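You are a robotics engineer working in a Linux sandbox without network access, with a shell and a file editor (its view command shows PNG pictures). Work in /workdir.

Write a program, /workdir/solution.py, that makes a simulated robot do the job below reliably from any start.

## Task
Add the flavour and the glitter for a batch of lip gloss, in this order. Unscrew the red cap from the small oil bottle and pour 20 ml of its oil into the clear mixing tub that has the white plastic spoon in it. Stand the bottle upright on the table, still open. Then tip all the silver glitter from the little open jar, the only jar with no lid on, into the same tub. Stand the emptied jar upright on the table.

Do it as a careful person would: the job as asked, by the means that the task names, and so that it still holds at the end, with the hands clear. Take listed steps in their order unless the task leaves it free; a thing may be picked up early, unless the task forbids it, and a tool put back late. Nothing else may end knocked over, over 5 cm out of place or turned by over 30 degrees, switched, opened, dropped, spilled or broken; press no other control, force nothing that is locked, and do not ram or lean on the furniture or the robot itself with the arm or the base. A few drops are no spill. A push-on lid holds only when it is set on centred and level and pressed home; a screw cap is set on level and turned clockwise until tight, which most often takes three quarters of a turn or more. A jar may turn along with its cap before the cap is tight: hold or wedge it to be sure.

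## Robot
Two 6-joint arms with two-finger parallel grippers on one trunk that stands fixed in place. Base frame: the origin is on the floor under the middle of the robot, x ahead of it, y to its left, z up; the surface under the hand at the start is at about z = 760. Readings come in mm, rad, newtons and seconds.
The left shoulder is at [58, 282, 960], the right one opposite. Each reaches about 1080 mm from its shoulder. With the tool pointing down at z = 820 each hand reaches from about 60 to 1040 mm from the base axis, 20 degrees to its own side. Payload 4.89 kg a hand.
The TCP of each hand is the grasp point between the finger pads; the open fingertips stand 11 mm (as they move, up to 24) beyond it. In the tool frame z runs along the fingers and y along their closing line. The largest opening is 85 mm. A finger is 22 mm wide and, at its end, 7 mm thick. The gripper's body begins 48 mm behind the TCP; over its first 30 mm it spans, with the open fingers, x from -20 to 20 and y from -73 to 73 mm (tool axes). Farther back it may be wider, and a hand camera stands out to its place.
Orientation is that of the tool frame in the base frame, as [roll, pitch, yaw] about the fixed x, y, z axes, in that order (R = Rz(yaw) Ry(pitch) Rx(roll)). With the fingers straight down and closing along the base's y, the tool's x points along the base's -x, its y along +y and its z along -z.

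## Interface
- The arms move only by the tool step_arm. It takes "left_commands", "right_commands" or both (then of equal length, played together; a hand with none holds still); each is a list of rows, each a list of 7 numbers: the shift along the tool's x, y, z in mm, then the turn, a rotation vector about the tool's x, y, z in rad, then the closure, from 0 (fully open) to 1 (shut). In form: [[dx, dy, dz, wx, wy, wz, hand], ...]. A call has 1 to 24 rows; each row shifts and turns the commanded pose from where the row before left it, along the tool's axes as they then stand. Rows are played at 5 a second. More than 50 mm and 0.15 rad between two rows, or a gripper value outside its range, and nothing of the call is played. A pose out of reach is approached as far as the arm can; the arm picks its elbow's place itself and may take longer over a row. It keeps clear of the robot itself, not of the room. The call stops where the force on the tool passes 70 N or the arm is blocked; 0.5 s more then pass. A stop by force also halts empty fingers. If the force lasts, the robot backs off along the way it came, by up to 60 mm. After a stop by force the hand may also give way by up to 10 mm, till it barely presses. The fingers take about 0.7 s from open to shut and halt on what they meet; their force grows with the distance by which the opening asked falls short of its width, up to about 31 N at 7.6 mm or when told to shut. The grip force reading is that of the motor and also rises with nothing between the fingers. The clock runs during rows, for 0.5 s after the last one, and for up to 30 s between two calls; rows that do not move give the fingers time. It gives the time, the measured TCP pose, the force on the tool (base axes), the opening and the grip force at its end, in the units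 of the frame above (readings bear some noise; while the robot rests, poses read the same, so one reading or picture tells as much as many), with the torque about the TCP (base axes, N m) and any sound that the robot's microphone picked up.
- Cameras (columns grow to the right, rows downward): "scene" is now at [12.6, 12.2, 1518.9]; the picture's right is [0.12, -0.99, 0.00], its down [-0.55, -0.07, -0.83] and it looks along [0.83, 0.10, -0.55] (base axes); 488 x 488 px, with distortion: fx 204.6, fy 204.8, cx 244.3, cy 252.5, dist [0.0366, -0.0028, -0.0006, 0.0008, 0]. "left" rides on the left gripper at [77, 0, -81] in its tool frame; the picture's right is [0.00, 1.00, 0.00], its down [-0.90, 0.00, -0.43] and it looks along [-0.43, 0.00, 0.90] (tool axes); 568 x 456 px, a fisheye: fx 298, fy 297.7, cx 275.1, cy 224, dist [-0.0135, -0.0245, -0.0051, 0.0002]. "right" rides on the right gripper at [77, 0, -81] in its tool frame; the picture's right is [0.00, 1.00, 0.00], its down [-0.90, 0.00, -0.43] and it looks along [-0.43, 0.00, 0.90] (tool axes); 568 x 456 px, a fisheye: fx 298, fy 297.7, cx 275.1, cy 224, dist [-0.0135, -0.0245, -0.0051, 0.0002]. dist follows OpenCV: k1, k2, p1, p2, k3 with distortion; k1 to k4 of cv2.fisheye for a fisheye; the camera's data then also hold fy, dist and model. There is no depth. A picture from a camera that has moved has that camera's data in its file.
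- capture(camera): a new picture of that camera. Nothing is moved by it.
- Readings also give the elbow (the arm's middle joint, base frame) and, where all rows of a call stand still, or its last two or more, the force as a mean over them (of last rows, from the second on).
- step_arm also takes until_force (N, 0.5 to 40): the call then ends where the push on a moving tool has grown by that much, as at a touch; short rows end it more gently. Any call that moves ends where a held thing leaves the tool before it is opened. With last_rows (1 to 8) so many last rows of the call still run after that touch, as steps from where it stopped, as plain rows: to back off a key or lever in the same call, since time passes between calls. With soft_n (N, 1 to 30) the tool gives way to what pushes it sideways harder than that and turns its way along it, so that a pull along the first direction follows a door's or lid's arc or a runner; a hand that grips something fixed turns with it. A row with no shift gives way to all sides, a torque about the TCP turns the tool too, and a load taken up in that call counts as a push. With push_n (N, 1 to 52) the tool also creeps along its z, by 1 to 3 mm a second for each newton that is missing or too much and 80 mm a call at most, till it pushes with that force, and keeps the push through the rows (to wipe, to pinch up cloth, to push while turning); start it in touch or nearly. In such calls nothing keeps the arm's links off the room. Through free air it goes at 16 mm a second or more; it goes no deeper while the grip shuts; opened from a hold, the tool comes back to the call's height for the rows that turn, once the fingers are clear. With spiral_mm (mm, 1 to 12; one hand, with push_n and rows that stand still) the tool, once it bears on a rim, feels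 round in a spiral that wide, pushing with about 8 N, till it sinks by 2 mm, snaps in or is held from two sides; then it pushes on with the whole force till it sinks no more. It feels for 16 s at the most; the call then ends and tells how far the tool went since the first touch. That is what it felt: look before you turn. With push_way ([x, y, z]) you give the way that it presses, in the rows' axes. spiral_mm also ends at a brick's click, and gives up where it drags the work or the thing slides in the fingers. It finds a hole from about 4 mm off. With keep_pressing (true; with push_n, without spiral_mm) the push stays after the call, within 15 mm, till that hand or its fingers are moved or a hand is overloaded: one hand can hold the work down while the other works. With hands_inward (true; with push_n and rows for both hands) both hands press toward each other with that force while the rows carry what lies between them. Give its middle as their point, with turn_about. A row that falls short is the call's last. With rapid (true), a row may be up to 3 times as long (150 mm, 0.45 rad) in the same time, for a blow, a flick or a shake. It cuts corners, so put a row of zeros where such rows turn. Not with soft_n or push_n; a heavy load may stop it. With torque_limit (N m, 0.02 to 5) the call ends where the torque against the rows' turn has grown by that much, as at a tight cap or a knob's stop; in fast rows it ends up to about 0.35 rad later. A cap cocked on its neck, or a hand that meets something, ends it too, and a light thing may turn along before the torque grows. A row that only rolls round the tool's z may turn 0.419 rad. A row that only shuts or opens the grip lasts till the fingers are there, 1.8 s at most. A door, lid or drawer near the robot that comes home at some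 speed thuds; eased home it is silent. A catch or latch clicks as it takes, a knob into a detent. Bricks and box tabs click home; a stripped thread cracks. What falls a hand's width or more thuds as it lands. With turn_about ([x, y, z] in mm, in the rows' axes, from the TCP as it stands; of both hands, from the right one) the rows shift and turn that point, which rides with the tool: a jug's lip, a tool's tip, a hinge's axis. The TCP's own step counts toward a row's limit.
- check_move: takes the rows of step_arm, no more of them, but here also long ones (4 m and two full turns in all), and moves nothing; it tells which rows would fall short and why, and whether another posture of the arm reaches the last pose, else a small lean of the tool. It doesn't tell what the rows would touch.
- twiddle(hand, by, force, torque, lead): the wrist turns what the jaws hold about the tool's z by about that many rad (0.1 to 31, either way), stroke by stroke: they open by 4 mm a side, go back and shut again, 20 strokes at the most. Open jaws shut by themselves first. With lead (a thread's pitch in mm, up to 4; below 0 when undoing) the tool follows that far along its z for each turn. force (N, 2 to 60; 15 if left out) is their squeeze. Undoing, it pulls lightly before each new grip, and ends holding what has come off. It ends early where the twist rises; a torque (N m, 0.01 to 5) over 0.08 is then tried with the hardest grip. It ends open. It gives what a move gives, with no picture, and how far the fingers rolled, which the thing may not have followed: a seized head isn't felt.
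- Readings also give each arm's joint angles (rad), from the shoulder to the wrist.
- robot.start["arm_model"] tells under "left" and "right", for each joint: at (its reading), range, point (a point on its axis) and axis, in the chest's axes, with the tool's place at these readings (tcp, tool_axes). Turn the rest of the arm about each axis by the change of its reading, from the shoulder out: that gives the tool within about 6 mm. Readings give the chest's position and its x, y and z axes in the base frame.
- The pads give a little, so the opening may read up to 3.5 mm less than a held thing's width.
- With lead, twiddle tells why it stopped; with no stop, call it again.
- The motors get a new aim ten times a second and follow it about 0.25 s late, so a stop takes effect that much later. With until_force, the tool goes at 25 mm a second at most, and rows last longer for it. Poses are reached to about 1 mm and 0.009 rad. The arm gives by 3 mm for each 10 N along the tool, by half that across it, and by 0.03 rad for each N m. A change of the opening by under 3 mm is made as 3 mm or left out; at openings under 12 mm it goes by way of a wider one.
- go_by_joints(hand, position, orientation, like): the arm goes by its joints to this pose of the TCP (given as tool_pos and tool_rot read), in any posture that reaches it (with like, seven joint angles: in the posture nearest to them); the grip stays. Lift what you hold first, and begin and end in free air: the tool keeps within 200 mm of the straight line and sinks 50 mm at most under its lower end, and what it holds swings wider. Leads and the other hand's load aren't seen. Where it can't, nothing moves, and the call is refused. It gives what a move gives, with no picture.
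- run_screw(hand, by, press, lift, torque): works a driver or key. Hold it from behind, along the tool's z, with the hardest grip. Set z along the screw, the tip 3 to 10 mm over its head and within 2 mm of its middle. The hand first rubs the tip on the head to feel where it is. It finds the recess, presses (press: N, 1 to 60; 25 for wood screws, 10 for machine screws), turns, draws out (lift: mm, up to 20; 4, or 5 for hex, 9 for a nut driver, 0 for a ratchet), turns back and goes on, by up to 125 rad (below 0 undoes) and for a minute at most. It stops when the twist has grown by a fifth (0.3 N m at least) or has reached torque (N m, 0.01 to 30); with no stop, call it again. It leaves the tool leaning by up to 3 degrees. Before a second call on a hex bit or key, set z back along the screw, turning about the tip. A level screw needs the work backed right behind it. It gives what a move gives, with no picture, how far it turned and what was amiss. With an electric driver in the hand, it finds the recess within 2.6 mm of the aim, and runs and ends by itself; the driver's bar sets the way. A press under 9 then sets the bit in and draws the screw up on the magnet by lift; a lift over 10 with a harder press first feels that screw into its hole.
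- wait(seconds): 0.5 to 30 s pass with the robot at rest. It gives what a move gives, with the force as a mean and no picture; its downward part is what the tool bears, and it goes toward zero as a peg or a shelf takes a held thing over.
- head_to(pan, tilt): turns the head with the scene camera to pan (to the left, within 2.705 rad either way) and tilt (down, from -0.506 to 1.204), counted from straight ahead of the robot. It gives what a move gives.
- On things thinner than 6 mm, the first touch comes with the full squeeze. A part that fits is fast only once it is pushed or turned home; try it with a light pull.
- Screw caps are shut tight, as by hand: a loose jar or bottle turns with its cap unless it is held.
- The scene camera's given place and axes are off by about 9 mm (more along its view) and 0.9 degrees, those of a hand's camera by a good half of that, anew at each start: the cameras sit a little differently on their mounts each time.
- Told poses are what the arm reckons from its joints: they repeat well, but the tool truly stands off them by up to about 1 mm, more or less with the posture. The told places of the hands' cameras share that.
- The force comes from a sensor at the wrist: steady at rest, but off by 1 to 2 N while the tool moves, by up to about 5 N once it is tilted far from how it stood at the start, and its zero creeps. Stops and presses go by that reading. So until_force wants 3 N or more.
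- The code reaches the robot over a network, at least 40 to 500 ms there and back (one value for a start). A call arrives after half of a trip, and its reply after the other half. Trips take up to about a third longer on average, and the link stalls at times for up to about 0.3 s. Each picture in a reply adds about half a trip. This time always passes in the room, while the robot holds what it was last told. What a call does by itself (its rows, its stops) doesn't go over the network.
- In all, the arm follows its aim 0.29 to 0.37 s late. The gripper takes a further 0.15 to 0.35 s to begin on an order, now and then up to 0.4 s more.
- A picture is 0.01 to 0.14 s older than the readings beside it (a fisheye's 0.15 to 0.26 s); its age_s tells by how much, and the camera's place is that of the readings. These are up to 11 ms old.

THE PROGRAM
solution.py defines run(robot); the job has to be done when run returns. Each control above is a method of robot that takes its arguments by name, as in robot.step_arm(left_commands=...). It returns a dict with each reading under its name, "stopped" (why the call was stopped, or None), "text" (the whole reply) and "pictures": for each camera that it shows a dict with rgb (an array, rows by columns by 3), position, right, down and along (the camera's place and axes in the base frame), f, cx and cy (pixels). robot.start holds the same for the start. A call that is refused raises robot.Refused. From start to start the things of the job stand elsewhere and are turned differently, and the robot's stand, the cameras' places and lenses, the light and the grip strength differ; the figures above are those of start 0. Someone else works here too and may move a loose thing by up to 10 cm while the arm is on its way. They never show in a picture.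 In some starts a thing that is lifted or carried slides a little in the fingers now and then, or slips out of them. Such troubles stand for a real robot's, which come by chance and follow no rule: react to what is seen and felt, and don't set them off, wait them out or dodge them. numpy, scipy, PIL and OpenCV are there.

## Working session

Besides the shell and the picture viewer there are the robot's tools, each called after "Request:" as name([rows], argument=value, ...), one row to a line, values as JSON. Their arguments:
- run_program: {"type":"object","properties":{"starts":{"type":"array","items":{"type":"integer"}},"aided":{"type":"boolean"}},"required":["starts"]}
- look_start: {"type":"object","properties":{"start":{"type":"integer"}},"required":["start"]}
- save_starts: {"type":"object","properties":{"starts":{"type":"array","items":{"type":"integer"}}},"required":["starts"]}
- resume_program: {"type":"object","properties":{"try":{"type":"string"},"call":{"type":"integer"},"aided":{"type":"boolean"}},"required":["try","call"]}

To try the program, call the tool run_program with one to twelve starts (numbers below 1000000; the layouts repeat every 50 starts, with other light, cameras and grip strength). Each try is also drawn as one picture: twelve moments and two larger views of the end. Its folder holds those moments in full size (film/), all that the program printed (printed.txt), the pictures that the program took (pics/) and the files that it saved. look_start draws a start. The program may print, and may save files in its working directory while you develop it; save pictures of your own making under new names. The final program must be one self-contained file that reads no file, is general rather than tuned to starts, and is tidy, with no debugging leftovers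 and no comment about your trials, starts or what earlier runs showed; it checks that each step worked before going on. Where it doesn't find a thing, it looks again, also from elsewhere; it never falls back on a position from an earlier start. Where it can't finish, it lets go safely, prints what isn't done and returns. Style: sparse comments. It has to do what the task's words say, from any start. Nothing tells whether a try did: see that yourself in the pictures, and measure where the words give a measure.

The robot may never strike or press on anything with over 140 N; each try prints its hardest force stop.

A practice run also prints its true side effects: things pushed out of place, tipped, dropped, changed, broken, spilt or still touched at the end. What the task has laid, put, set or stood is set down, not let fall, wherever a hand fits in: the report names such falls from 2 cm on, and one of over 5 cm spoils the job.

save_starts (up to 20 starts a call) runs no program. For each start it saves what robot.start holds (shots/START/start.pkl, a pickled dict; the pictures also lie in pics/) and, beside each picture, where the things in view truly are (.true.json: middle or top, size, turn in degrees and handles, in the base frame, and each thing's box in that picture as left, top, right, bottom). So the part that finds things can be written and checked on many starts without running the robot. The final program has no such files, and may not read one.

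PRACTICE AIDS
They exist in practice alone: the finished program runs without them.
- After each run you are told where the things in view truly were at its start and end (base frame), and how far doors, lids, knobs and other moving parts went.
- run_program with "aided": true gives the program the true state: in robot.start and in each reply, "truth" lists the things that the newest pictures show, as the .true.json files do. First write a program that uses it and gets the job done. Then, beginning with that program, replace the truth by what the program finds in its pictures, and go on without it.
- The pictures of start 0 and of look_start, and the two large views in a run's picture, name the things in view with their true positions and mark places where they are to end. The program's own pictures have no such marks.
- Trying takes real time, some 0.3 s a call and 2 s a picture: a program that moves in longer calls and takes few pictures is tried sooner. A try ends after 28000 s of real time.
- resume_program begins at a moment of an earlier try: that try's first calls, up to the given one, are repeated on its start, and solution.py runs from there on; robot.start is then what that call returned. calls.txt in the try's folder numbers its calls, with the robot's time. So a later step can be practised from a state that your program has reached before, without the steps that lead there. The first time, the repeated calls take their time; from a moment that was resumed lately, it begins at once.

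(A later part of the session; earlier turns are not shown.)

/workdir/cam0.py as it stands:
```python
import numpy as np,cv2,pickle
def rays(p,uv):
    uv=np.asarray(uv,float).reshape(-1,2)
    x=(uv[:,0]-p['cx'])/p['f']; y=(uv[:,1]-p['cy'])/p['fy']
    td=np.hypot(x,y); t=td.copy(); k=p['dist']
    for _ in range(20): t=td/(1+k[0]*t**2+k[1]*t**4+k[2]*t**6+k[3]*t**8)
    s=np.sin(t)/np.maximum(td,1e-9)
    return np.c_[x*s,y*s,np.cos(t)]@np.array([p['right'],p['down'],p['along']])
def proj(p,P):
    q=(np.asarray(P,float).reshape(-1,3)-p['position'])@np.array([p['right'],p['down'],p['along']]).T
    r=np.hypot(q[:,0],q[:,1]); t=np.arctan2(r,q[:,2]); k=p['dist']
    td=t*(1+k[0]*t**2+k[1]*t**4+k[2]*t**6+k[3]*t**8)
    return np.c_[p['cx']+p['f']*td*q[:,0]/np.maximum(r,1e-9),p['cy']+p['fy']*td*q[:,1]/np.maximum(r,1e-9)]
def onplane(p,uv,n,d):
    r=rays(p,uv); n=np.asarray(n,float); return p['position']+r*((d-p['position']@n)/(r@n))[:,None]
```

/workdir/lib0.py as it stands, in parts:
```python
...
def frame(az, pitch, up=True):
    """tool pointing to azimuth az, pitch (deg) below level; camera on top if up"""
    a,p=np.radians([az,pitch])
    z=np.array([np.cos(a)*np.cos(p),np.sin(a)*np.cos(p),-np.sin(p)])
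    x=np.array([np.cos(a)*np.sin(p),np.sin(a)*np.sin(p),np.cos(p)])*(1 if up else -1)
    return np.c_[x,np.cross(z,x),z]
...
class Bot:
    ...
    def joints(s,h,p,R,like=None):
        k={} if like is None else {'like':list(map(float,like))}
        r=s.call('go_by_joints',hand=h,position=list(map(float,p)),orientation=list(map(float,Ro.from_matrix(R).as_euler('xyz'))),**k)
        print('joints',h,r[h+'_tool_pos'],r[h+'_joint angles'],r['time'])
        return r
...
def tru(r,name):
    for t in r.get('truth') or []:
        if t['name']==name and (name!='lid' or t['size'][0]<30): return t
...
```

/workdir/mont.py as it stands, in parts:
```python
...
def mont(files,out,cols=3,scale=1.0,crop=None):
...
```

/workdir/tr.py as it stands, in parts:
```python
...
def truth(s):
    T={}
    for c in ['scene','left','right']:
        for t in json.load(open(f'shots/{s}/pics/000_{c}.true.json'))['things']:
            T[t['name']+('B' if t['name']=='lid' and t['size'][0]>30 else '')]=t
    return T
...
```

View /workdir/pics/m.png

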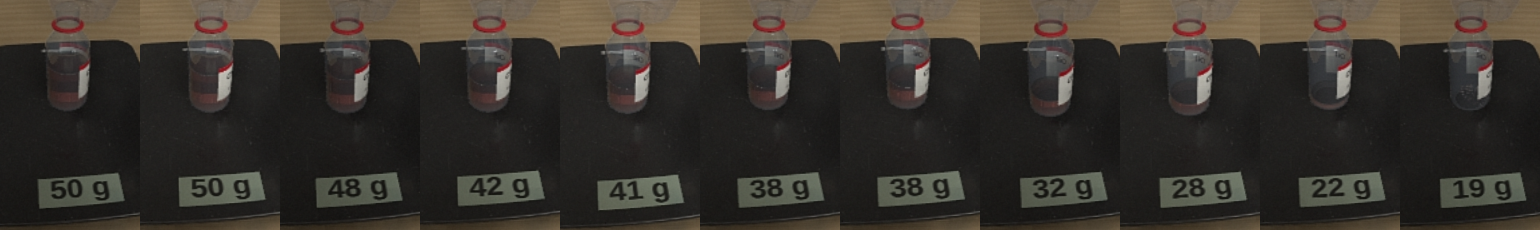

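View /workdir/pics/m2.png

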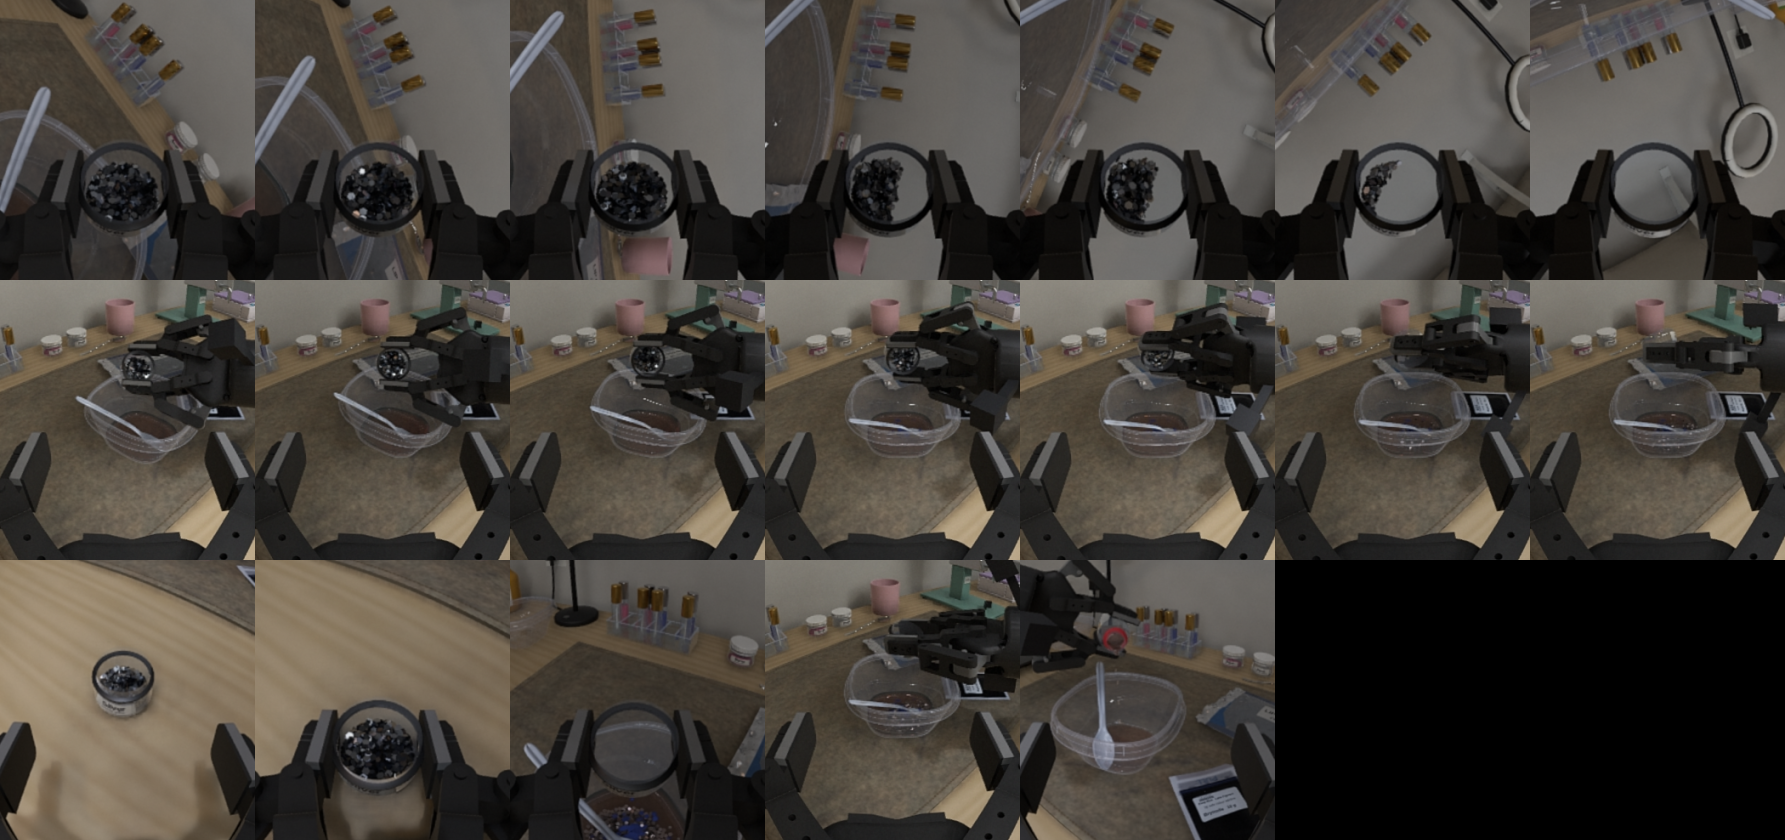

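```bash
cd /workdir; python3 -c "
import pickle,glob,os,numpy as np
d='runs/010_start0/'
fs=sorted(glob.glob(d+'*.pkl'),key=lambda f:pickle.load(open(f,'rb'))['r']['time']); t0=os.path.getmtime(fs[0])
for f in fs:
    x=pickle.load(open(f,'rb')); print(os.path.basename(f)[:-4],x['r']['time'],round(os.path.getmtime(f)-t0),[(t['centre'],t['yaw']) for t in x['truth'] if t['name']=='mixing tub'],[(t['name'][:9],t['centre'],t['tilt']) for t in x['truth'] if 'litter' in t['name'] and t['centre'][1]<500 and f[-8] in 'h/g0'][:2] if os.path.basename(f)[0] in 'gh' else '')
"
```

```text
d0_scale 104.1 0 [([910.0, 50.0, 799.0], -76.0)] 
e0_0 121.0 63 [([910.0, 50.0, 799.0], -76.0)] 
d1_scale 157.5 148 [([910.0, 50.0, 799.0], -76.0)] 
e1_0 173.6 194 [([910.0, 50.0, 799.0], -76.0)] 
d2_scale 210.1 266 [([910.0, 50.0, 799.0], -76.0)] 
e2_0 225.0 312 [([910.0, 50.0, 799.0], -76.0)] 
d3_scale 243.8 392 [([910.0, 50.0, 799.0], -76.0)] 
e3_0 260.2 442 [([910.0, 50.0, 799.0], -76.0)] 
d4_scale 295.0 538 [([910.0, 50.0, 799.0], -76.0)] 
e4_0 311.4 587 [([910.0, 50.0, 799.0], -76.0)] 
d5_scale 346.2 665 [([910.0, 50.0, 799.0], -76.0)] 
e5_0 362.2 717 [([910.0, 50.0, 799.0], -76.0)] 
d6_scale 399.1 822 [([910.0, 50.0, 799.0], -76.0)] 
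e6_0 415.6 879 [([910.0, 50.0, 799.0], -76.0)] 
d7_scale 450.8 1003 [([910.0, 50.0, 799.0], -76.0)] 
e7_0 468.6 1057 [([910.0, 50.0, 799.0], -76.0)] 
d8_scale 506.6 1144 [([910.0, 50.0, 799.0], -76.0)] 
e8_0 526.9 1186 [([910.0, 50.0, 799.0], -76.0)] 
d9_scale 562.1 1308 [([910.0, 50.0, 799.0], -76.0)] 
e9_0 587.7 1383 [([910.0, 50.0, 799.0], -76.0)] 
d10_scale 623.8 1462 [([910.0, 50.0, 799.0], -76.0)] 
g0 642.1 1488 [([910.0, 50.0, 799.0], -76.0)] [('glitter j', [663.0, -7.0, 776.0], 0)]
g1 646.5 1498 [([910.0, 50.0, 799.0], -76.0)] [('glitter j', [663.0, -7.0, 776.0], 0)]
h045 659.1 1541 [([910.0, 50.0, 799.0], -76.0)] [('glitter j', [930.0, 45.0, 868.0], 42)]
i045 659.1 1543 [([910.0, 50.0, 799.0], -76.0)] 
i060 663.5 1571 [([918.0, 47.0, 802.0], -67.0)] 
h060 663.5 1569 [([918.0, 47.0, 802.0], -67.0)] [('glitter j', [932.0, 43.0, 873.0], 58)]
i075 667.6 1600 [([919.0, 51.0, 801.0], -51.0)] 
h075 667.6 1598 [([919.0, 51.0, 801.0], -51.0)] [('glitter j', [934.0, 42.0, 879.0], 73)]
i090 672.0 1628 [([919.0, 53.0, 799.0], -39.0)] 
h090 672.0 1626 [([919.0, 53.0, 799.0], -39.0)] [('glitter j', [935.0, 42.0, 883.0], 89)]
i105 676.3 1645 [([919.0, 53.0, 799.0], -38.0)] 
h105 676.3 1643 [([919.0, 53.0, 799.0], -38.0)] [('glitter j', [935.0, 44.0, 890.0], 104)]
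i120 680.6 1673 [([919.0, 53.0, 799.0], -38.0)] 
h120 680.6 1670 [([919.0, 53.0, 799.0], -38.0)] [('glitter j', [934.0, 47.0, 894.0], 119)]
h135 685.4 1713 [([919.0, 53.0, 799.0], -38.0)] [('glitter j', [931.0, 54.0, 899.0], 134)]
i135 685.4 1716 [([919.0, 53.0, 799.0], -38.0)] 
g3 690.9 1763 [([919.0, 53.0, 799.0], -38.0)] [('glitter j', [920.0, 54.0, 888.0], 19)]
g2 690.9 1759 [([919.0, 53.0, 799.0], -38.0)] [('glitter j', [919.0, 54.0, 888.0], 19)]
```

```bash
cd /workdir
python3 -c "
import pickle,numpy as np
from lib0 import *
d='runs/010_start0/'
for k in range(10):
    x=pickle.load(open(d+f'e{k}_0.pkl','rb')); r=x['r']; R=Ro.from_euler('xyz',r['left_tool_rot']).as_matrix(); t=tru(x,'cherry oil bottle')
    print(k,(R.T@(np.array(t['centre'])-r['left_tool_pos'])).round(1),t['tilt'],t['foot_top_z'],r['left_grip_width'])
"
cat > rect0.py <<'E'
from cam0 import *
def plan(p,x0,x1,y0,y1,z,s=1.):
    X,Y=np.meshgrid(np.arange(x1,x0,-1/s),np.arange(y1,y0,-1/s),indexing='ij')
    uv=proj(p,np.c_[X.ravel(),Y.ravel(),np.full(X.size,z)]).astype(np.float32).reshape(*X.shape,2)
    return cv2.remap(p['rgb'],uv[...,0],uv[...,1],cv2.INTER_CUBIC)
E
python3 -c "
from rect0 import *; import mont; from tr import truth
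ims=[]
for s in [0,4,5,8,12,17]:
    d=pickle.load(open(f'shots/{s}/start.pkl','rb')); c=truth(s)['mixing tub']['centre']
    ims.append(plan(d['pictures']['right'],c[0]-130,c[0]+130,c[1]-130,c[1]+130,832,1.2)[...,::-1])
for f in ['004_start0/a_tub','004_start0/a_hand1','005_start0/b0','010_start0/e0_0']:
    p=pickle.load(open(f'runs/{f}.pkl','rb'))['pic']; ims.append(plan(p,780,1040,-80,180,832,1.2)[...,::-1])
mont.mont(ims,'pics/m.png',5)"
```

```text
0 [ 1.5  0.4 -2.2] 83 [868.0, 916.0] 34.7
1 [ 0.2  0.4 -1.5] 84 [868.0, 919.0] 34.4
2 [-2.3  0.1 -2.7] 87 [873.0, 919.0] 34.4
3 [ 1.2  0.1 -1. ] 87 [872.0, 918.0] 34.4
4 [ 2.1  0.1 -0.7] 89 [874.0, 918.0] 34.4
5 [-0.9 -0.2 -2.1] 90 [877.0, 920.0] 34.4
6 [-2.  -0.5 -4. ] 93 [877.0, 925.0] 33.9
7 [2.1 0.  0.2] 96 [875.0, 927.0] 34.4
8 [ 1.7  0.1 -0.3] 102 [873.0, 936.0] 34.4
9 [ 2.5 -0.1 -0.2] 125 [876.0, 971.0] 34.4
```

View /workdir/pics/m.png

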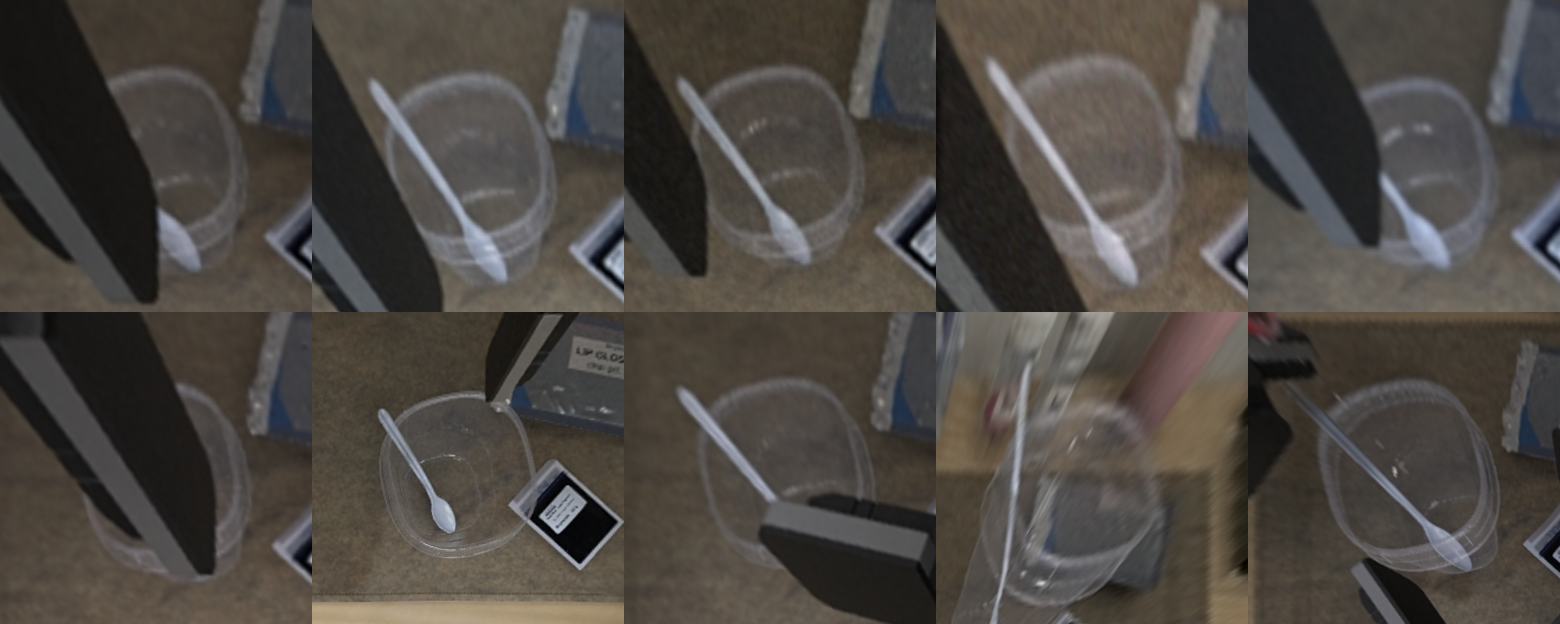

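```bash
cd /workdir; python3 -c "
from rect0 import *; import mont; from tr import truth
ims=[]
for s in range(30):
    d=pickle.load(open(f'shots/{s}/start.pkl','rb')); c=truth(s)['glitter jar']['centre']
    ims.append(plan(d['pictures']['right'],c[0]-40,c[0]+40,c[1]-40,c[1]+40,792,2)[...,::-1])
for s in range(6):
    d=pickle.load(open(f'shots/{s}/start.pkl','rb')); c=np.array(truth(s)['mixing tub']['centre'])-[260,350,0]
    ims.append(plan(d['pictures']['right'],c[0]-40,c[0]+40,c[1]-40,c[1]+40,792,2)[...,::-1])
for f in ['004_start0/a_jar','005_start0/b3','005_start0/b5','010_start0/g0']:
    p=pickle.load(open(f'runs/{f}.pkl','rb'))['pic']; ims.append(plan(p,623,703,-47,33,792,2)[...,::-1])
for s in (4,5,7,8):
    d=pickle.load(open(f'shots/{s}/start.pkl','rb')); c=np.array(truth(s)['mixing tub']['centre'])+[0,410,0]
    ims.append(plan(d['pictures']['left'],c[0]-160,c[0]+160,c[1]-160,c[1]+160,778,.5)[...,::-1])
for f in ['004_start0/a_scale','010_start0/d0_scale','010_start0/d8_scale']:
    p=pickle.load(open(f'runs/{f}.pkl','rb'))['pic']; ims.append(plan(p,786,866,420,500,778,2)[...,::-1])
p=pickle.load(open('runs/004_start0/a_scale.pkl','rb'))['pic'];ims.append(plan(p,750,1070,300,620,778,.5)[...,::-1])
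mont.mont(ims,'pics/m.png',10)"
```

```text
(no output)
```

View /workdir/pics/m.png

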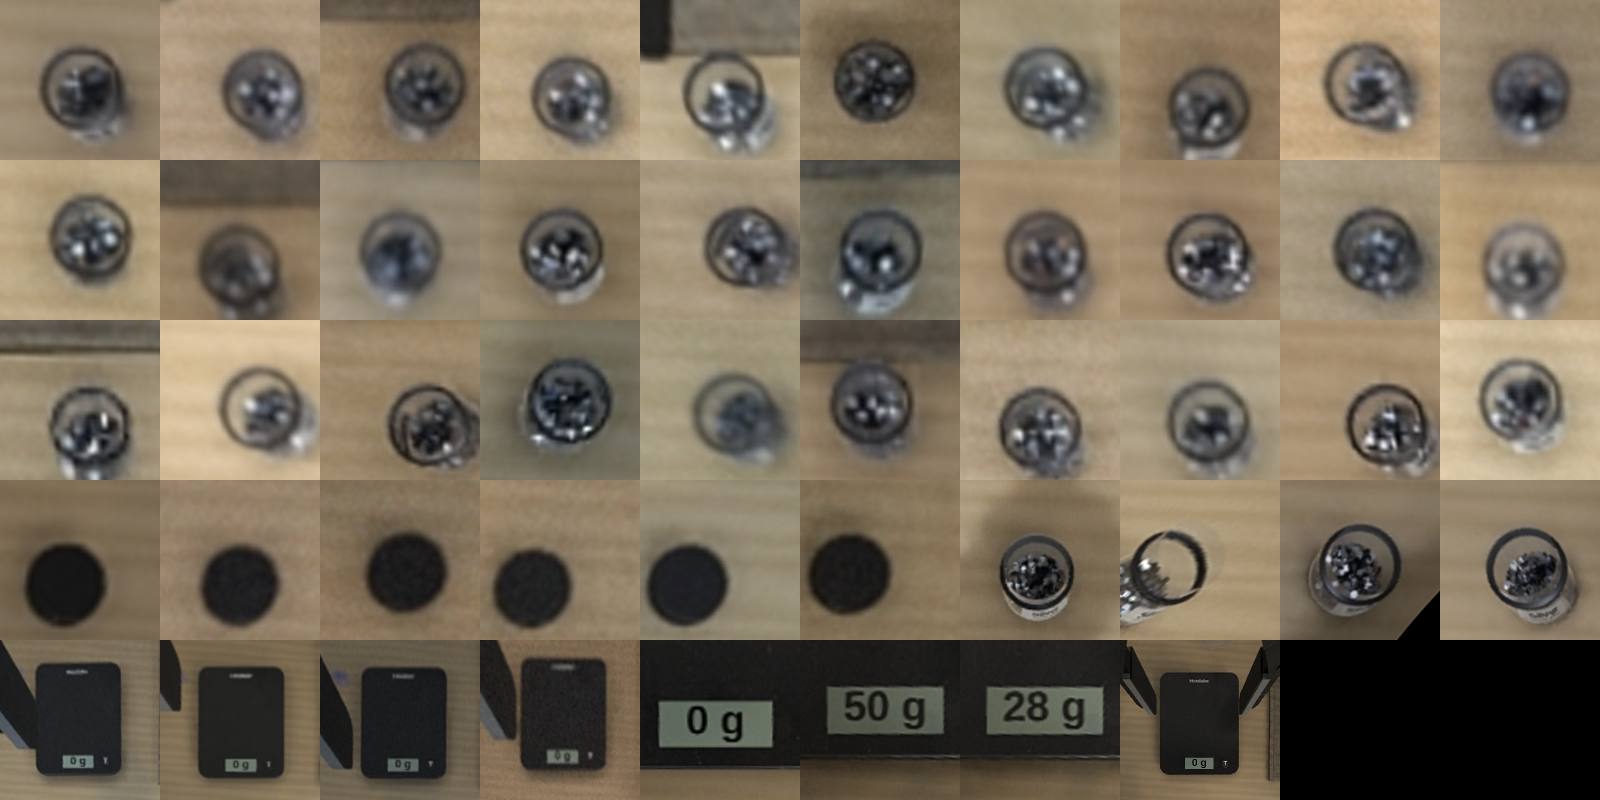

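```bash
cd /workdir; find / -iname "*.ttf" -o -iname "*.otf" 2>/dev/null | grep -v ^/proc | head -5; mkdir -p src; cat > src/a_see.py <<'E'
"""Pours 20 ml of oil, measured on the kitchen scale, and then the glitter into the mixing tub.

Lengths are in mm, named angles (azimuth, pitch, tilt) in degrees, rotation vectors in rad.
"""
import cv2
import numpy as np
from scipy.optimize import least_squares
from scipy.spatial.transform import Rotation

UP = np.array([0.0, 0.0, 1.0])
TABLE = 760.0
AREA = (440.0, 1160.0, -520.0, 720.0)

# Heights are counted from the thing's foot.
CAP_TOP, CAP_RADIUS, CAP_HEIGHT = 96.0, 12.5, 19.5
COLLAR_TOP, COLLAR_RADIUS, COLLAR_HEIGHT = 78.0, 12.3, 1.5
BOTTLE_HEIGHT, BOTTLE_RADIUS = 93.0, 18.0
JAR_HEIGHT, JAR_RADIUS = 32.0, 21.0
JAR_RING_TOP, JAR_RING_RADIUS, JAR_RING_HEIGHT = 31.0, 19.0, 2.0
TUB_RIM, TUB_HALF_SIZE, SPOON_TOP = 71.0, (67.0, 69.0), 90.0
SCALE_TOP, DISPLAY_SIZE, DISPLAY_TO_MIDDLE = 18.0, (58.0, 23.5), 86.0


def turn(rotvec):
    return cv2.Rodrigues(np.asarray(rotvec, float))[0]


def rotvec_of(matrix):
    return Rotation.from_matrix(matrix).as_rotvec()


def unit(v):
    v = np.asarray(v, float)
    return v / np.maximum(np.linalg.norm(v, axis=-1, keepdims=True), 1e-9)


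def heading(azimuth):
    a = np.radians(azimuth)
    return np.stack([np.cos(a), np.sin(a), 0 * a], -1)


def azimuth_of(v):
    return float(np.degrees(np.arctan2(v[1], v[0])))


def at_height(point, z):
    return np.array([point[0], point[1], z], float)


def level_distance(a, b):
    return float(np.hypot(a[0] - b[0], a[1] - b[1]))


# ---------------------------------------------------------------- seeing

class View:
    """A hand camera's picture; mount is the camera's shift and turn off its told place."""

    def __init__(self, picture, mount):
        self.picture = picture
        self.rgb = np.asarray(picture["rgb"], np.float32)
        told = np.column_stack([picture["right"], picture["down"], picture["along"]])
        self.position = np.asarray(picture["position"]) + told @ mount[:3]
        self.axes = told @ turn(mount[3:])
        self.focal = np.array([picture["f"], picture["fy"]])
        self.centre = np.array([picture["cx"], picture["cy"]])
        self.lens = np.r_[np.asarray(picture["dist"])[3::-1], 1.0]

    def project(self, points):
        q = (points - self.position) @ self.axes
        side = np.maximum(np.hypot(q[..., 0], q[..., 1]), 1e-9)
        angle = np.minimum(np.arctan2(side, q[..., 2]), 1.3)
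        reach = angle * np.polyval(self.lens, angle ** 2) / side
        return self.centre + self.focal * q[..., :2] * reach[..., None]

    def on_level(self, pixel, z):
        xy = (np.asarray(pixel) - self.centre) / self.focal
        angle = bent = max(np.hypot(*xy), 1e-9)
        for _ in range(12):
            angle = min(bent / np.polyval(self.lens, angle ** 2), 1.3)
        ray = self.axes @ np.r_[xy * np.sin(angle) / bent, np.cos(angle)]
        return self.position + ray * (z - self.position[2]) / min(ray[2], -1e-3)

    def sample(self, points):
        return resample(self.rgb, self.project(points))

    def redness(self):
        return self.rgb @ np.float32([1, -0.75, -0.55])

    def red_mask(self):
        r, g, b = cv2.split(cv2.GaussianBlur(self.rgb, (0, 0), 0.8))
        return ((r > 2.1 * g) & (r > 1.7 * b) & (r > 40)).astype(np.uint8)


def resample(image, pixels):
    return cv2.remap(image, pixels.astype(np.float32), None, cv2.INTER_CUBIC)


def level_grid(area, z, step):
    x, y = np.meshgrid(np.arange(area[0], area[1], step), np.arange(area[2], area[3], step), indexing="ij")
    return np.stack([x, y, np.full_like(x, z)], -1)


def around(point, reach):
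    return point[0] - reach, point[0] + reach, point[1] - reach, point[1] + reach


def shifted(image, offset):
    """The image's values at the given (row, column) offset from each pixel."""
    matrix = np.float32([[1, 0, -offset[1]], [0, 1, -offset[0]]])
    return cv2.warpAffine(image, matrix, image.shape[::-1], borderMode=cv2.BORDER_REPLICATE)


def peaks(score, least, count, apart):
    score = score.copy()
    for _ in range(count):
        i, j = np.unravel_index(np.argmax(score), score.shape)
        if score[i, j] < least:
            return
        yield i, j, float(score[i, j])
        cv2.circle(score, (int(j), int(i)), apart, -1.0, -1)


def fit_round(view, image, top, radius, height, axis=UP, z_slack=4.0, hinge=None, search=5.0):
    """Fits a cylinder's outline to where the image falls off outward.

    Gives the middle of its top, its axis (free to turn about hinge) and the share of the outline found.
    """
    image = cv2.GaussianBlur(image, (0, 0), 0.7)
    first = unit(np.cross(axis, [0.3, 0.9, 0.1]))
    angles = np.linspace(0, 2 * np.pi, 64, endpoint=False)[:, None]
    outward = np.cos(angles) * first + np.sin(angles) * np.cross(axis, first)
    facing = (outward * (view.position - top - radius * outward)).sum(1) > 0
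    seen_from_top = (view.position - top) @ axis > 0
    outline = radius * outward - height * (facing == seen_from_top)[:, None] * axis
    hinge, tilt_slack = (first, 1e-4) if hinge is None else (hinge, 0.3)
    prior = np.diag(1 / np.array([30.0, 30.0, z_slack, tilt_slack]) ** 2)

    def pixels(x, extra=0.0):
        return view.project(top + x[:3] + (outline + extra) @ turn(hinge * x[3]).T)

    x = np.zeros(4)
    px_per_mm = view.focal[0] / np.linalg.norm(top - view.position)
    for reach in (max(3.0, search * px_per_mm), max(2.5, 0.4 * search * px_per_mm), 2.0, 2.0):
        base = pixels(x)
        normal = unit(pixels(x, 0.1 * np.cross(axis, outward)) - base)[:, ::-1] * [1, -1]
        normal *= np.sign((normal * (pixels(x, 0.1 * outward) - base)).sum(1))[:, None]
        steps = np.arange(-reach - 0.5, reach + 0.6, 0.125)
        profile = resample(image, base[:, None] + steps[None, :, None] * normal[:, None])
        fall = profile[:, :-8] - profile[:, 8:]
        offset, strength = steps[4:-4][fall.argmax(1)], fall.max(1)
        strength = np.clip(strength / max(np.percentile(strength, 70), 1.5), 0, 1)
        slope = np.stack([((pixels(x + d) - base) * normal).sum(1) / 1e-3 for d in 1e-3 * np.eye(4)], 1)
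        change = np.zeros(4)
        for scale in np.geomspace(reach, 0.5, 8):
            weight = strength / (1 + ((offset - slope @ change) / scale) ** 2) ** 2
            weighted = slope.T * weight
            change = np.linalg.solve(weighted @ slope + prior, weighted @ offset - prior @ x)
        x = x + change
    found = (np.abs(offset - slope @ change) < 0.9) & (strength > 0.3)
    return top + x[:3], turn(hinge * x[3]) @ axis, float(found.mean())


def find_cap(view, near=None, z_slack=4.0):
    """The middle of the red cap's top, or None."""
    mask = cv2.morphologyEx(view.red_mask(), cv2.MORPH_OPEN, np.ones((3, 3), np.uint8))
    _, _, stats, middles = cv2.connectedComponentsWithStats(mask)
    best, best_share = None, 0.6
    for area, middle in zip(stats[1:, cv2.CC_STAT_AREA], middles[1:]):
        guess = view.on_level(middle, TABLE + CAP_TOP - CAP_HEIGHT / 2)
        ray = guess - view.position
        steep = abs(unit(ray)[2])
        face = np.pi * CAP_RADIUS ** 2 * steep + 2 * CAP_RADIUS * CAP_HEIGHT * np.sqrt(1 - steep ** 2)
        size = area / face * (np.linalg.norm(ray) / view.focal[0]) ** 2
        if not (0.5 < size < 1.7 and AREA[0] < guess[0] < AREA[1] and AREA[2] < guess[1] < AREA[3]):
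            continue
        if near is not None and level_distance(guess, near) > 160:
            continue
        top, _, share = fit_round(view, view.redness(), at_height(guess, TABLE + CAP_TOP), CAP_RADIUS, CAP_HEIGHT,
                                  z_slack=z_slack, search=3.0)
        if share > best_share:
            best, best_share = top, share
    return best


def fit_collar(view, foot, axis=UP, hinge=None, z_slack=1.0):
    """The open bottle's foot and axis, from the red collar under its neck; None if it isn't near there."""
    guess = foot + COLLAR_TOP * axis
    _, labels, stats, _ = cv2.connectedComponentsWithStats(view.red_mask())
    px_per_mm = view.focal[0] / np.linalg.norm(guess - view.position)
    expected = view.project(guess)
    best, best_share = None, 0.6
    for left, top, width, height, _ in stats[1:]:
        middle = np.array([left + (width - 1) / 2, top + (height - 1) / 2])
        if 18 < max(width, height) / px_per_mm < 40 and np.linalg.norm(middle - expected) < 110 * px_per_mm:
            start = view.on_level(middle, guess[2] - COLLAR_HEIGHT / 2) + COLLAR_HEIGHT / 2 * axis
            centre, fitted, share = fit_round(view, view.redness(), start, COLLAR_RADIUS, COLLAR_HEIGHT,
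                                              axis, z_slack, hinge, search=3.0)
            if share > best_share:
                best, best_share = (centre - COLLAR_TOP * fitted, fitted), share
    return best


def find_jar(view, area=AREA, full=True):
    """The open jar's foot and a score: a dark ring, speckled inside while it is full."""
    step = 1.5
    grid = level_grid(area, TABLE + JAR_RING_TOP, step)
    rgb = view.sample(grid)
    light = cv2.GaussianBlur(rgb[..., 0], (0, 0), 0.6) + 12
    score = np.zeros_like(light)
    for way in heading(np.arange(0, 360, 15.0))[:, :2] / step:
        ring = np.minimum(shifted(light, way * (JAR_RING_RADIUS - 2)), shifted(light, way * JAR_RING_RADIUS))
        outside = shifted(light, way * (JAR_RING_RADIUS + 4.5))
        score += np.clip((outside - ring) / (outside + ring) / 0.1, -0.5, 1) / 24
    for i, j, value in peaks(cv2.GaussianBlur(score, (0, 0), 0.7), 0.5, 8, 12):
        distance = np.linalg.norm(grid - grid[i, j], axis=-1)
        inside, outside = light[distance < 13], np.median(light[(distance > 24) & (distance < 34)])
        near = rgb[distance < 30]
        if np.mean(near[:, 0] > 2.1 * near[:, 1] + 15) > 0.03:
            continue
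        if np.percentile(inside, 90) < 0.4 * outside or (full and inside.std() < 0.05 * outside):
            continue
        return at_height(grid[i, j], TABLE), value
    return None


def fit_jar(view, foot):
    top, _, share = fit_round(view, -view.rgb[..., 0], foot + JAR_RING_TOP * UP, JAR_RING_RADIUS, JAR_RING_HEIGHT,
                              z_slack=0.5, search=2.5)
    return at_height(top, TABLE) if share > 0.45 else None


def find_tub(view, area=AREA):
    """The middle of the rim of the clear tub that has the white spoon in it, or None."""
    step = 2.0
    grid = level_grid(area, TABLE + TUB_RIM, step)
    blue = cv2.GaussianBlur(view.sample(grid)[..., 2], (0, 0), 0.7) + 12
    yaws = np.arange(0, 90, 10.0)
    scores = np.zeros((len(yaws), *blue.shape), np.float32)
    for azimuth in np.arange(0, 360, 10.0):
        way = heading(azimuth)[:2] / step
        sides = (shifted(blue, 3 * way) + shifted(blue, 8 * way) + shifted(blue, -6 * way)) / 3
        beyond = shifted(blue, 7 * way)
        ridge = np.clip(np.minimum(blue - sides, blue - beyond) / (blue + sides) / 0.04, -0.5, 1) / 36
        for score, yaw in zip(scores, yaws):
            radius = (np.abs(heading(azimuth - yaw)[:2] / TUB_HALF_SIZE) ** 2.7).sum() ** (-1 / 2.7)
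            score += shifted(ridge, way * radius)
    for i, j, value in peaks(scores.max(0), 0.3, 5, 25):
        inside = blue[np.linalg.norm(grid - grid[i, j], axis=-1) < 60]
        if 0.02 < np.mean(inside > 1.45 * np.median(inside)) < 0.22:
            return grid[i, j].copy(), value
    return None


def find_display(view, area=AREA, step=1.5):
    """The middle of the scale's display and the azimuth from it to the platform, or None."""
    grid = level_grid(area, TABLE + SCALE_TOP, step)
    rgb = cv2.GaussianBlur(view.sample(grid), (0, 0), 0.7)
    green = rgb[..., 1]
    kernel = np.ones((int(34 / step), int(34 / step)), np.uint8)
    dark, bright = cv2.morphologyEx(green, cv2.MORPH_OPEN, kernel), cv2.dilate(green, kernel[::3, ::3])
    mask = (green > 1.5 * dark + 12) & (green > (dark + bright) / 2)
    contours, _ = cv2.findContours(mask.astype(np.uint8), cv2.RETR_LIST, cv2.CHAIN_APPROX_SIMPLE)
    for contour in contours:
        (j, i), sides, angle = cv2.minAreaRect(contour)
        size = (np.array(sorted(sides, reverse=True)) + 1) * step
        if np.abs(size - DISPLAY_SIZE).max() > 8 or cv2.contourArea(cv2.convexHull(contour)) < 0.8 * np.prod(sides):
            continue
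        middle = grid[0, 0] + step * np.array([i, j, 0])
        azimuth = (-angle + (90 if sides[0] >= sides[1] else 0)) % 180 - 90
        face = np.percentile(view.sample(patch(middle, azimuth, 25, 9, 2.0))[..., 1], 70)
        platform = view.sample(patch(middle + 45 * heading(azimuth), azimuth, 65, 25, 4.0))[..., 1]
        if np.percentile(platform, 60) < 0.6 * face:
            return middle, azimuth
    return None


def patch(middle, azimuth, half_width, half_height, step):
    """Level points laid out as a picture whose top lies toward the azimuth."""
    across, down = np.meshgrid(np.arange(-half_width, half_width, step) + step / 2,
                               np.arange(-half_height, half_height, step) + step / 2)
    return middle + across[..., None] * heading(azimuth - 90) - down[..., None] * heading(azimuth)


def solve_mount(sightings):
    """The camera's mount and the cap's top from (picture, cap in the camera's axes) pairs, and the worst miss."""
    def misses(x):
        result = []
        for picture, local in sightings:
            view = View(picture, x[:6])
            miss = (x[6:] - view.position) @ view.axes - local
            distance, along = np.linalg.norm(local), unit(local)
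            result.append((miss - along * (miss @ along)) / (0.4 + 0.001 * distance)
                          + along * (miss @ along) / (0.5 + 5e-5 * distance ** 2))
        return np.concatenate(result)

    def residuals(x):
        return np.r_[misses(x), x[:3] / 4.0, x[3:6] / 0.007, (x[8] - TABLE - CAP_TOP) / 0.7]

    view = View(sightings[-1][0], np.zeros(6))
    x = least_squares(residuals, np.r_[np.zeros(6), view.position + view.axes @ sightings[-1][1]],
                      x_scale=[1, 1, 1, 0.003, 0.003, 0.003, 1, 1, 1]).x
    return x[:6], x[6:], float(np.abs(misses(x)).max())
E
cat > t1.py <<'E'
exec(open('src/a_see.py').read())
import pickle,time; from tr import truth
np.set_printoptions(precision=1,suppress=True,linewidth=200)
Z=np.zeros(6)
for s in range(30):
    d=pickle.load(open(f'shots/{s}/start.pkl','rb')); T=truth(s); out=[]
    for h in ['left','right']:
        v=View(d['pictures'][h],Z); t0=time.time()
        c=find_cap(v); j=find_jar(v); t=find_tub(v); k=find_display(v)
        e=lambda p,n,o=0: '-' if p is None else str((p-T[n]['centre']-o)[:2].round().astype(int))
        out.append(f"cap {e(c,'cherry oil bottle')} jar {e(j and j[0],'glitter jar')} {j[1] if j else 0:.2f} tub {e(t and t[0],'mixing tub')} {t[1] if t else 0:.2f} disp {e(k and k[0],'mixing tub',np.array([-86,410,0]))} {k[1] if k else 0:.0f}")
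    print(s,' | '.join(out),f'{time.time()-t0:.1f}')
E
python3 t1.py
```

```text
0 cap - jar [-8 16] 0.96 tub [-100 -408] 0.36 disp - 0 | cap [3 8] jar [-1  3] 0.97 tub [-16 494] 0.35 disp [  16 -941] -3 1.9
1 cap [4 3] jar [-3  8] 0.98 tub [230 -56] 0.48 disp - 0 | cap - jar [ -6 -11] 0.95 tub [-134 -152] 0.43 disp [196 -58] -9 1.9
2 cap [-1 -1] jar [-11  12] 0.97 tub [216 -42] 0.48 disp [  52 -537] 49 | cap - jar [ -2 -12] 0.99 tub - 0.00 disp [  0 -16] 0 1.7
3 cap [5 1] jar [-2 10] 0.98 tub [-10   8] 0.38 disp [4 1] 0 | cap [ -6 -14] jar [-10  -6] 0.94 tub [-16   2] 0.70 disp - 0 2.2
4 cap [ 3 -1] jar [2 4] 0.96 tub - 0.00 disp [3 4] 0 | cap - jar [-6  0] 0.95 tub [-2  8] 0.58 disp [0 1] 0 1.9
5 cap [-9 -2] jar [-8  0] 0.95 tub [ 0 -2] 0.47 disp [-4 -1] 0 | cap [-2  9] jar [1 2] 1.00 tub [0 8] 0.61 disp [ 0 10] 0 1.8
6 cap - jar [ 322 -516] 0.87 tub [ 12 -20] 0.41 disp - 0 | cap - jar [-4 -2] 0.97 tub [-72 560] 0.36 disp [6 8] 0 1.6
7 cap [-5 -8] jar [-12  -6] 0.96 tub - 0.00 disp [-4 -5] 0 | cap [-11  -4] jar [-14  -4] 0.99 tub [-16   2] 0.55 disp [-16  -8] 0 1.8
8 cap [13 -7] jar [1 8] 0.93 tub [ -78 -352] 0.34 disp [14 -4] 0 | cap [ 7 10] jar [ 523 -500] 0.93 tub [8 6] 0.59 disp - 0 1.6
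9 cap [ 1 -4] jar [0 6] 0.95 tub [250 -50] 0.34 disp - 0 | cap - jar [-6 -4] 0.99 tub [ -82 -128] 0.34 disp [-12 -27] 0 1.6
10 cap [ 4 -5] jar [1 1] 0.97 tub [ 8 -2] 0.53 disp [ 4 -4] 0 | cap [11  2] jar [ 2 -6] 0.99 tub [8 0] 0.49 disp [14  6] 0 1.8
11 cap [-2 -1] jar [-8  4] 0.98 tub [ -50 -332] 0.35 disp [-2 -2] 0 | cap [-3  5] jar [-12   0] 0.99 tub [-10   2] 0.59 disp [-5  6] -2 2.0
12 cap [5 0] jar [ 2 10] 0.98 tub [-8  2] 0.53 disp [8 0] 0 | cap - jar [-4  0] 1.00 tub [-8  4] 0.53 disp [-2 -9] 0 2.3
13 cap [-3 -2] jar [-8  4] 0.96 tub [ -52 -336] 0.40 disp [-4 -5] 0 | cap [-4 10] jar [-4  0] 0.99 tub [-2 -2] 0.37 disp [-4  6] 0 2.8
14 cap [  57 -303] jar [-2  0] 0.99 tub [ -52 -342] 0.40 disp [  52 -546] 47 | cap - jar [ -4 -12] 0.96 tub [ -84 -498] 0.36 disp [  55 -549] 49 2.3
15 cap [-1 -3] jar [-7  8] 0.98 tub [-6  0] 0.39 disp - 0 | cap [4 0] jar [-4  0] 0.98 tub [-2 -4] 0.61 disp [  60 -547] 48 1.9
16 cap - jar [-10  14] 0.99 tub [-26  16] 0.43 disp [-8  0] 0 | cap [2 6] jar [-6 -2] 0.98 tub [ 2 -2] 0.68 disp [2 5] 0 1.8
17 cap - jar [-7 11] 0.99 tub [-134  -74] 0.35 disp [ -4 -10] 0 | cap [-2  4] jar [-7 -4] 0.87 tub [ -80 -402] 0.35 disp [2 7] 0 2.0
18 cap [14 -9] jar [ 2 -8] 0.93 tub [-10 -14] 0.43 disp [10 -7] 0 | cap [4 5] jar [483 217] 0.87 tub [-24 486] 0.37 disp [1 2] 0 1.9
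19 cap [ 2 -2] jar [-2  6] 0.97 tub [-130 -392] 0.38 disp [2 4] 0 | cap [-7 -3] jar [-10  -2] 0.97 tub [-120 -366] 0.34 disp [-6  1] 0 2.0
20 cap [1 2] jar [-6  6] 0.97 tub [-8  2] 0.54 disp [-2  2] 0 | cap [ -5 -12] jar [-12  -6] 0.99 tub [-14 -10] 0.54 disp [ -8 -11] 0 1.7
21 cap [ 10 -19] jar [  2 -10] 0.96 tub [ 14 -14] 0.41 disp [ 8 -7] 0 | cap - jar [ -4 -10] 0.99 tub [-2 -2] 0.59 disp [-2 -9] 0 1.8
22 cap [ 0 -3] jar [-4  4] 0.99 tub [-8  6] 0.43 disp [-6 -2] 0 | cap [-10  -9] jar [-13 -16] 0.89 tub [-22 -18] 0.43 disp [  53 -555] 48 1.9
23 cap [3 9] jar [-4 12] 0.98 tub [ -94 -336] 0.37 disp [8 9] 0 | cap [ 5 12] jar [ 0 -5] 0.92 tub [16 -2] 0.67 disp [12 11] 0 1.9
24 cap - jar [-3  8] 0.88 tub [ 8 -8] 0.44 disp - 0 | cap - jar [-8 -6] 0.93 tub - 0.00 disp - 0 2.0
25 cap [14 -9] jar [306  32] 0.88 tub [26 -8] 0.47 disp [20  1] 0 | cap [4 9] jar [0 4] 0.92 tub [ -78 -408] 0.40 disp [ 8 18] 0 1.7
26 cap [-2  0] jar [0 1] 0.98 tub [ 6 -2] 0.55 disp [-3  0] 0 | cap [-11   4] jar [-14   1] 0.95 tub [-14  10] 0.54 disp [-17   2] 0 1.8
27 cap [-5 -8] jar [-10  -2] 0.99 tub [ -70 -326] 0.43 disp [  50 -541] 48 | cap [-3 -2] jar [-10  -4] 0.98 tub [-12  -4] 0.56 disp [-7 -3] 0 1.7
28 cap - jar [-4 18] 0.98 tub [ -74 -310] 0.37 disp [6 4] 0 | cap [ -8 -11] jar [-11 -13] 0.98 tub [ -72 -412] 0.38 disp [-10 -15] 0 1.7
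29 cap [ 0 -6] jar [-7 -1] 0.96 tub [ -48 -346] 0.40 disp [-6  3] 0 | cap [7 6] jar [0 0] 0.97 tub [-122 -452] 0.39 disp [6 6] 0 1.8
```

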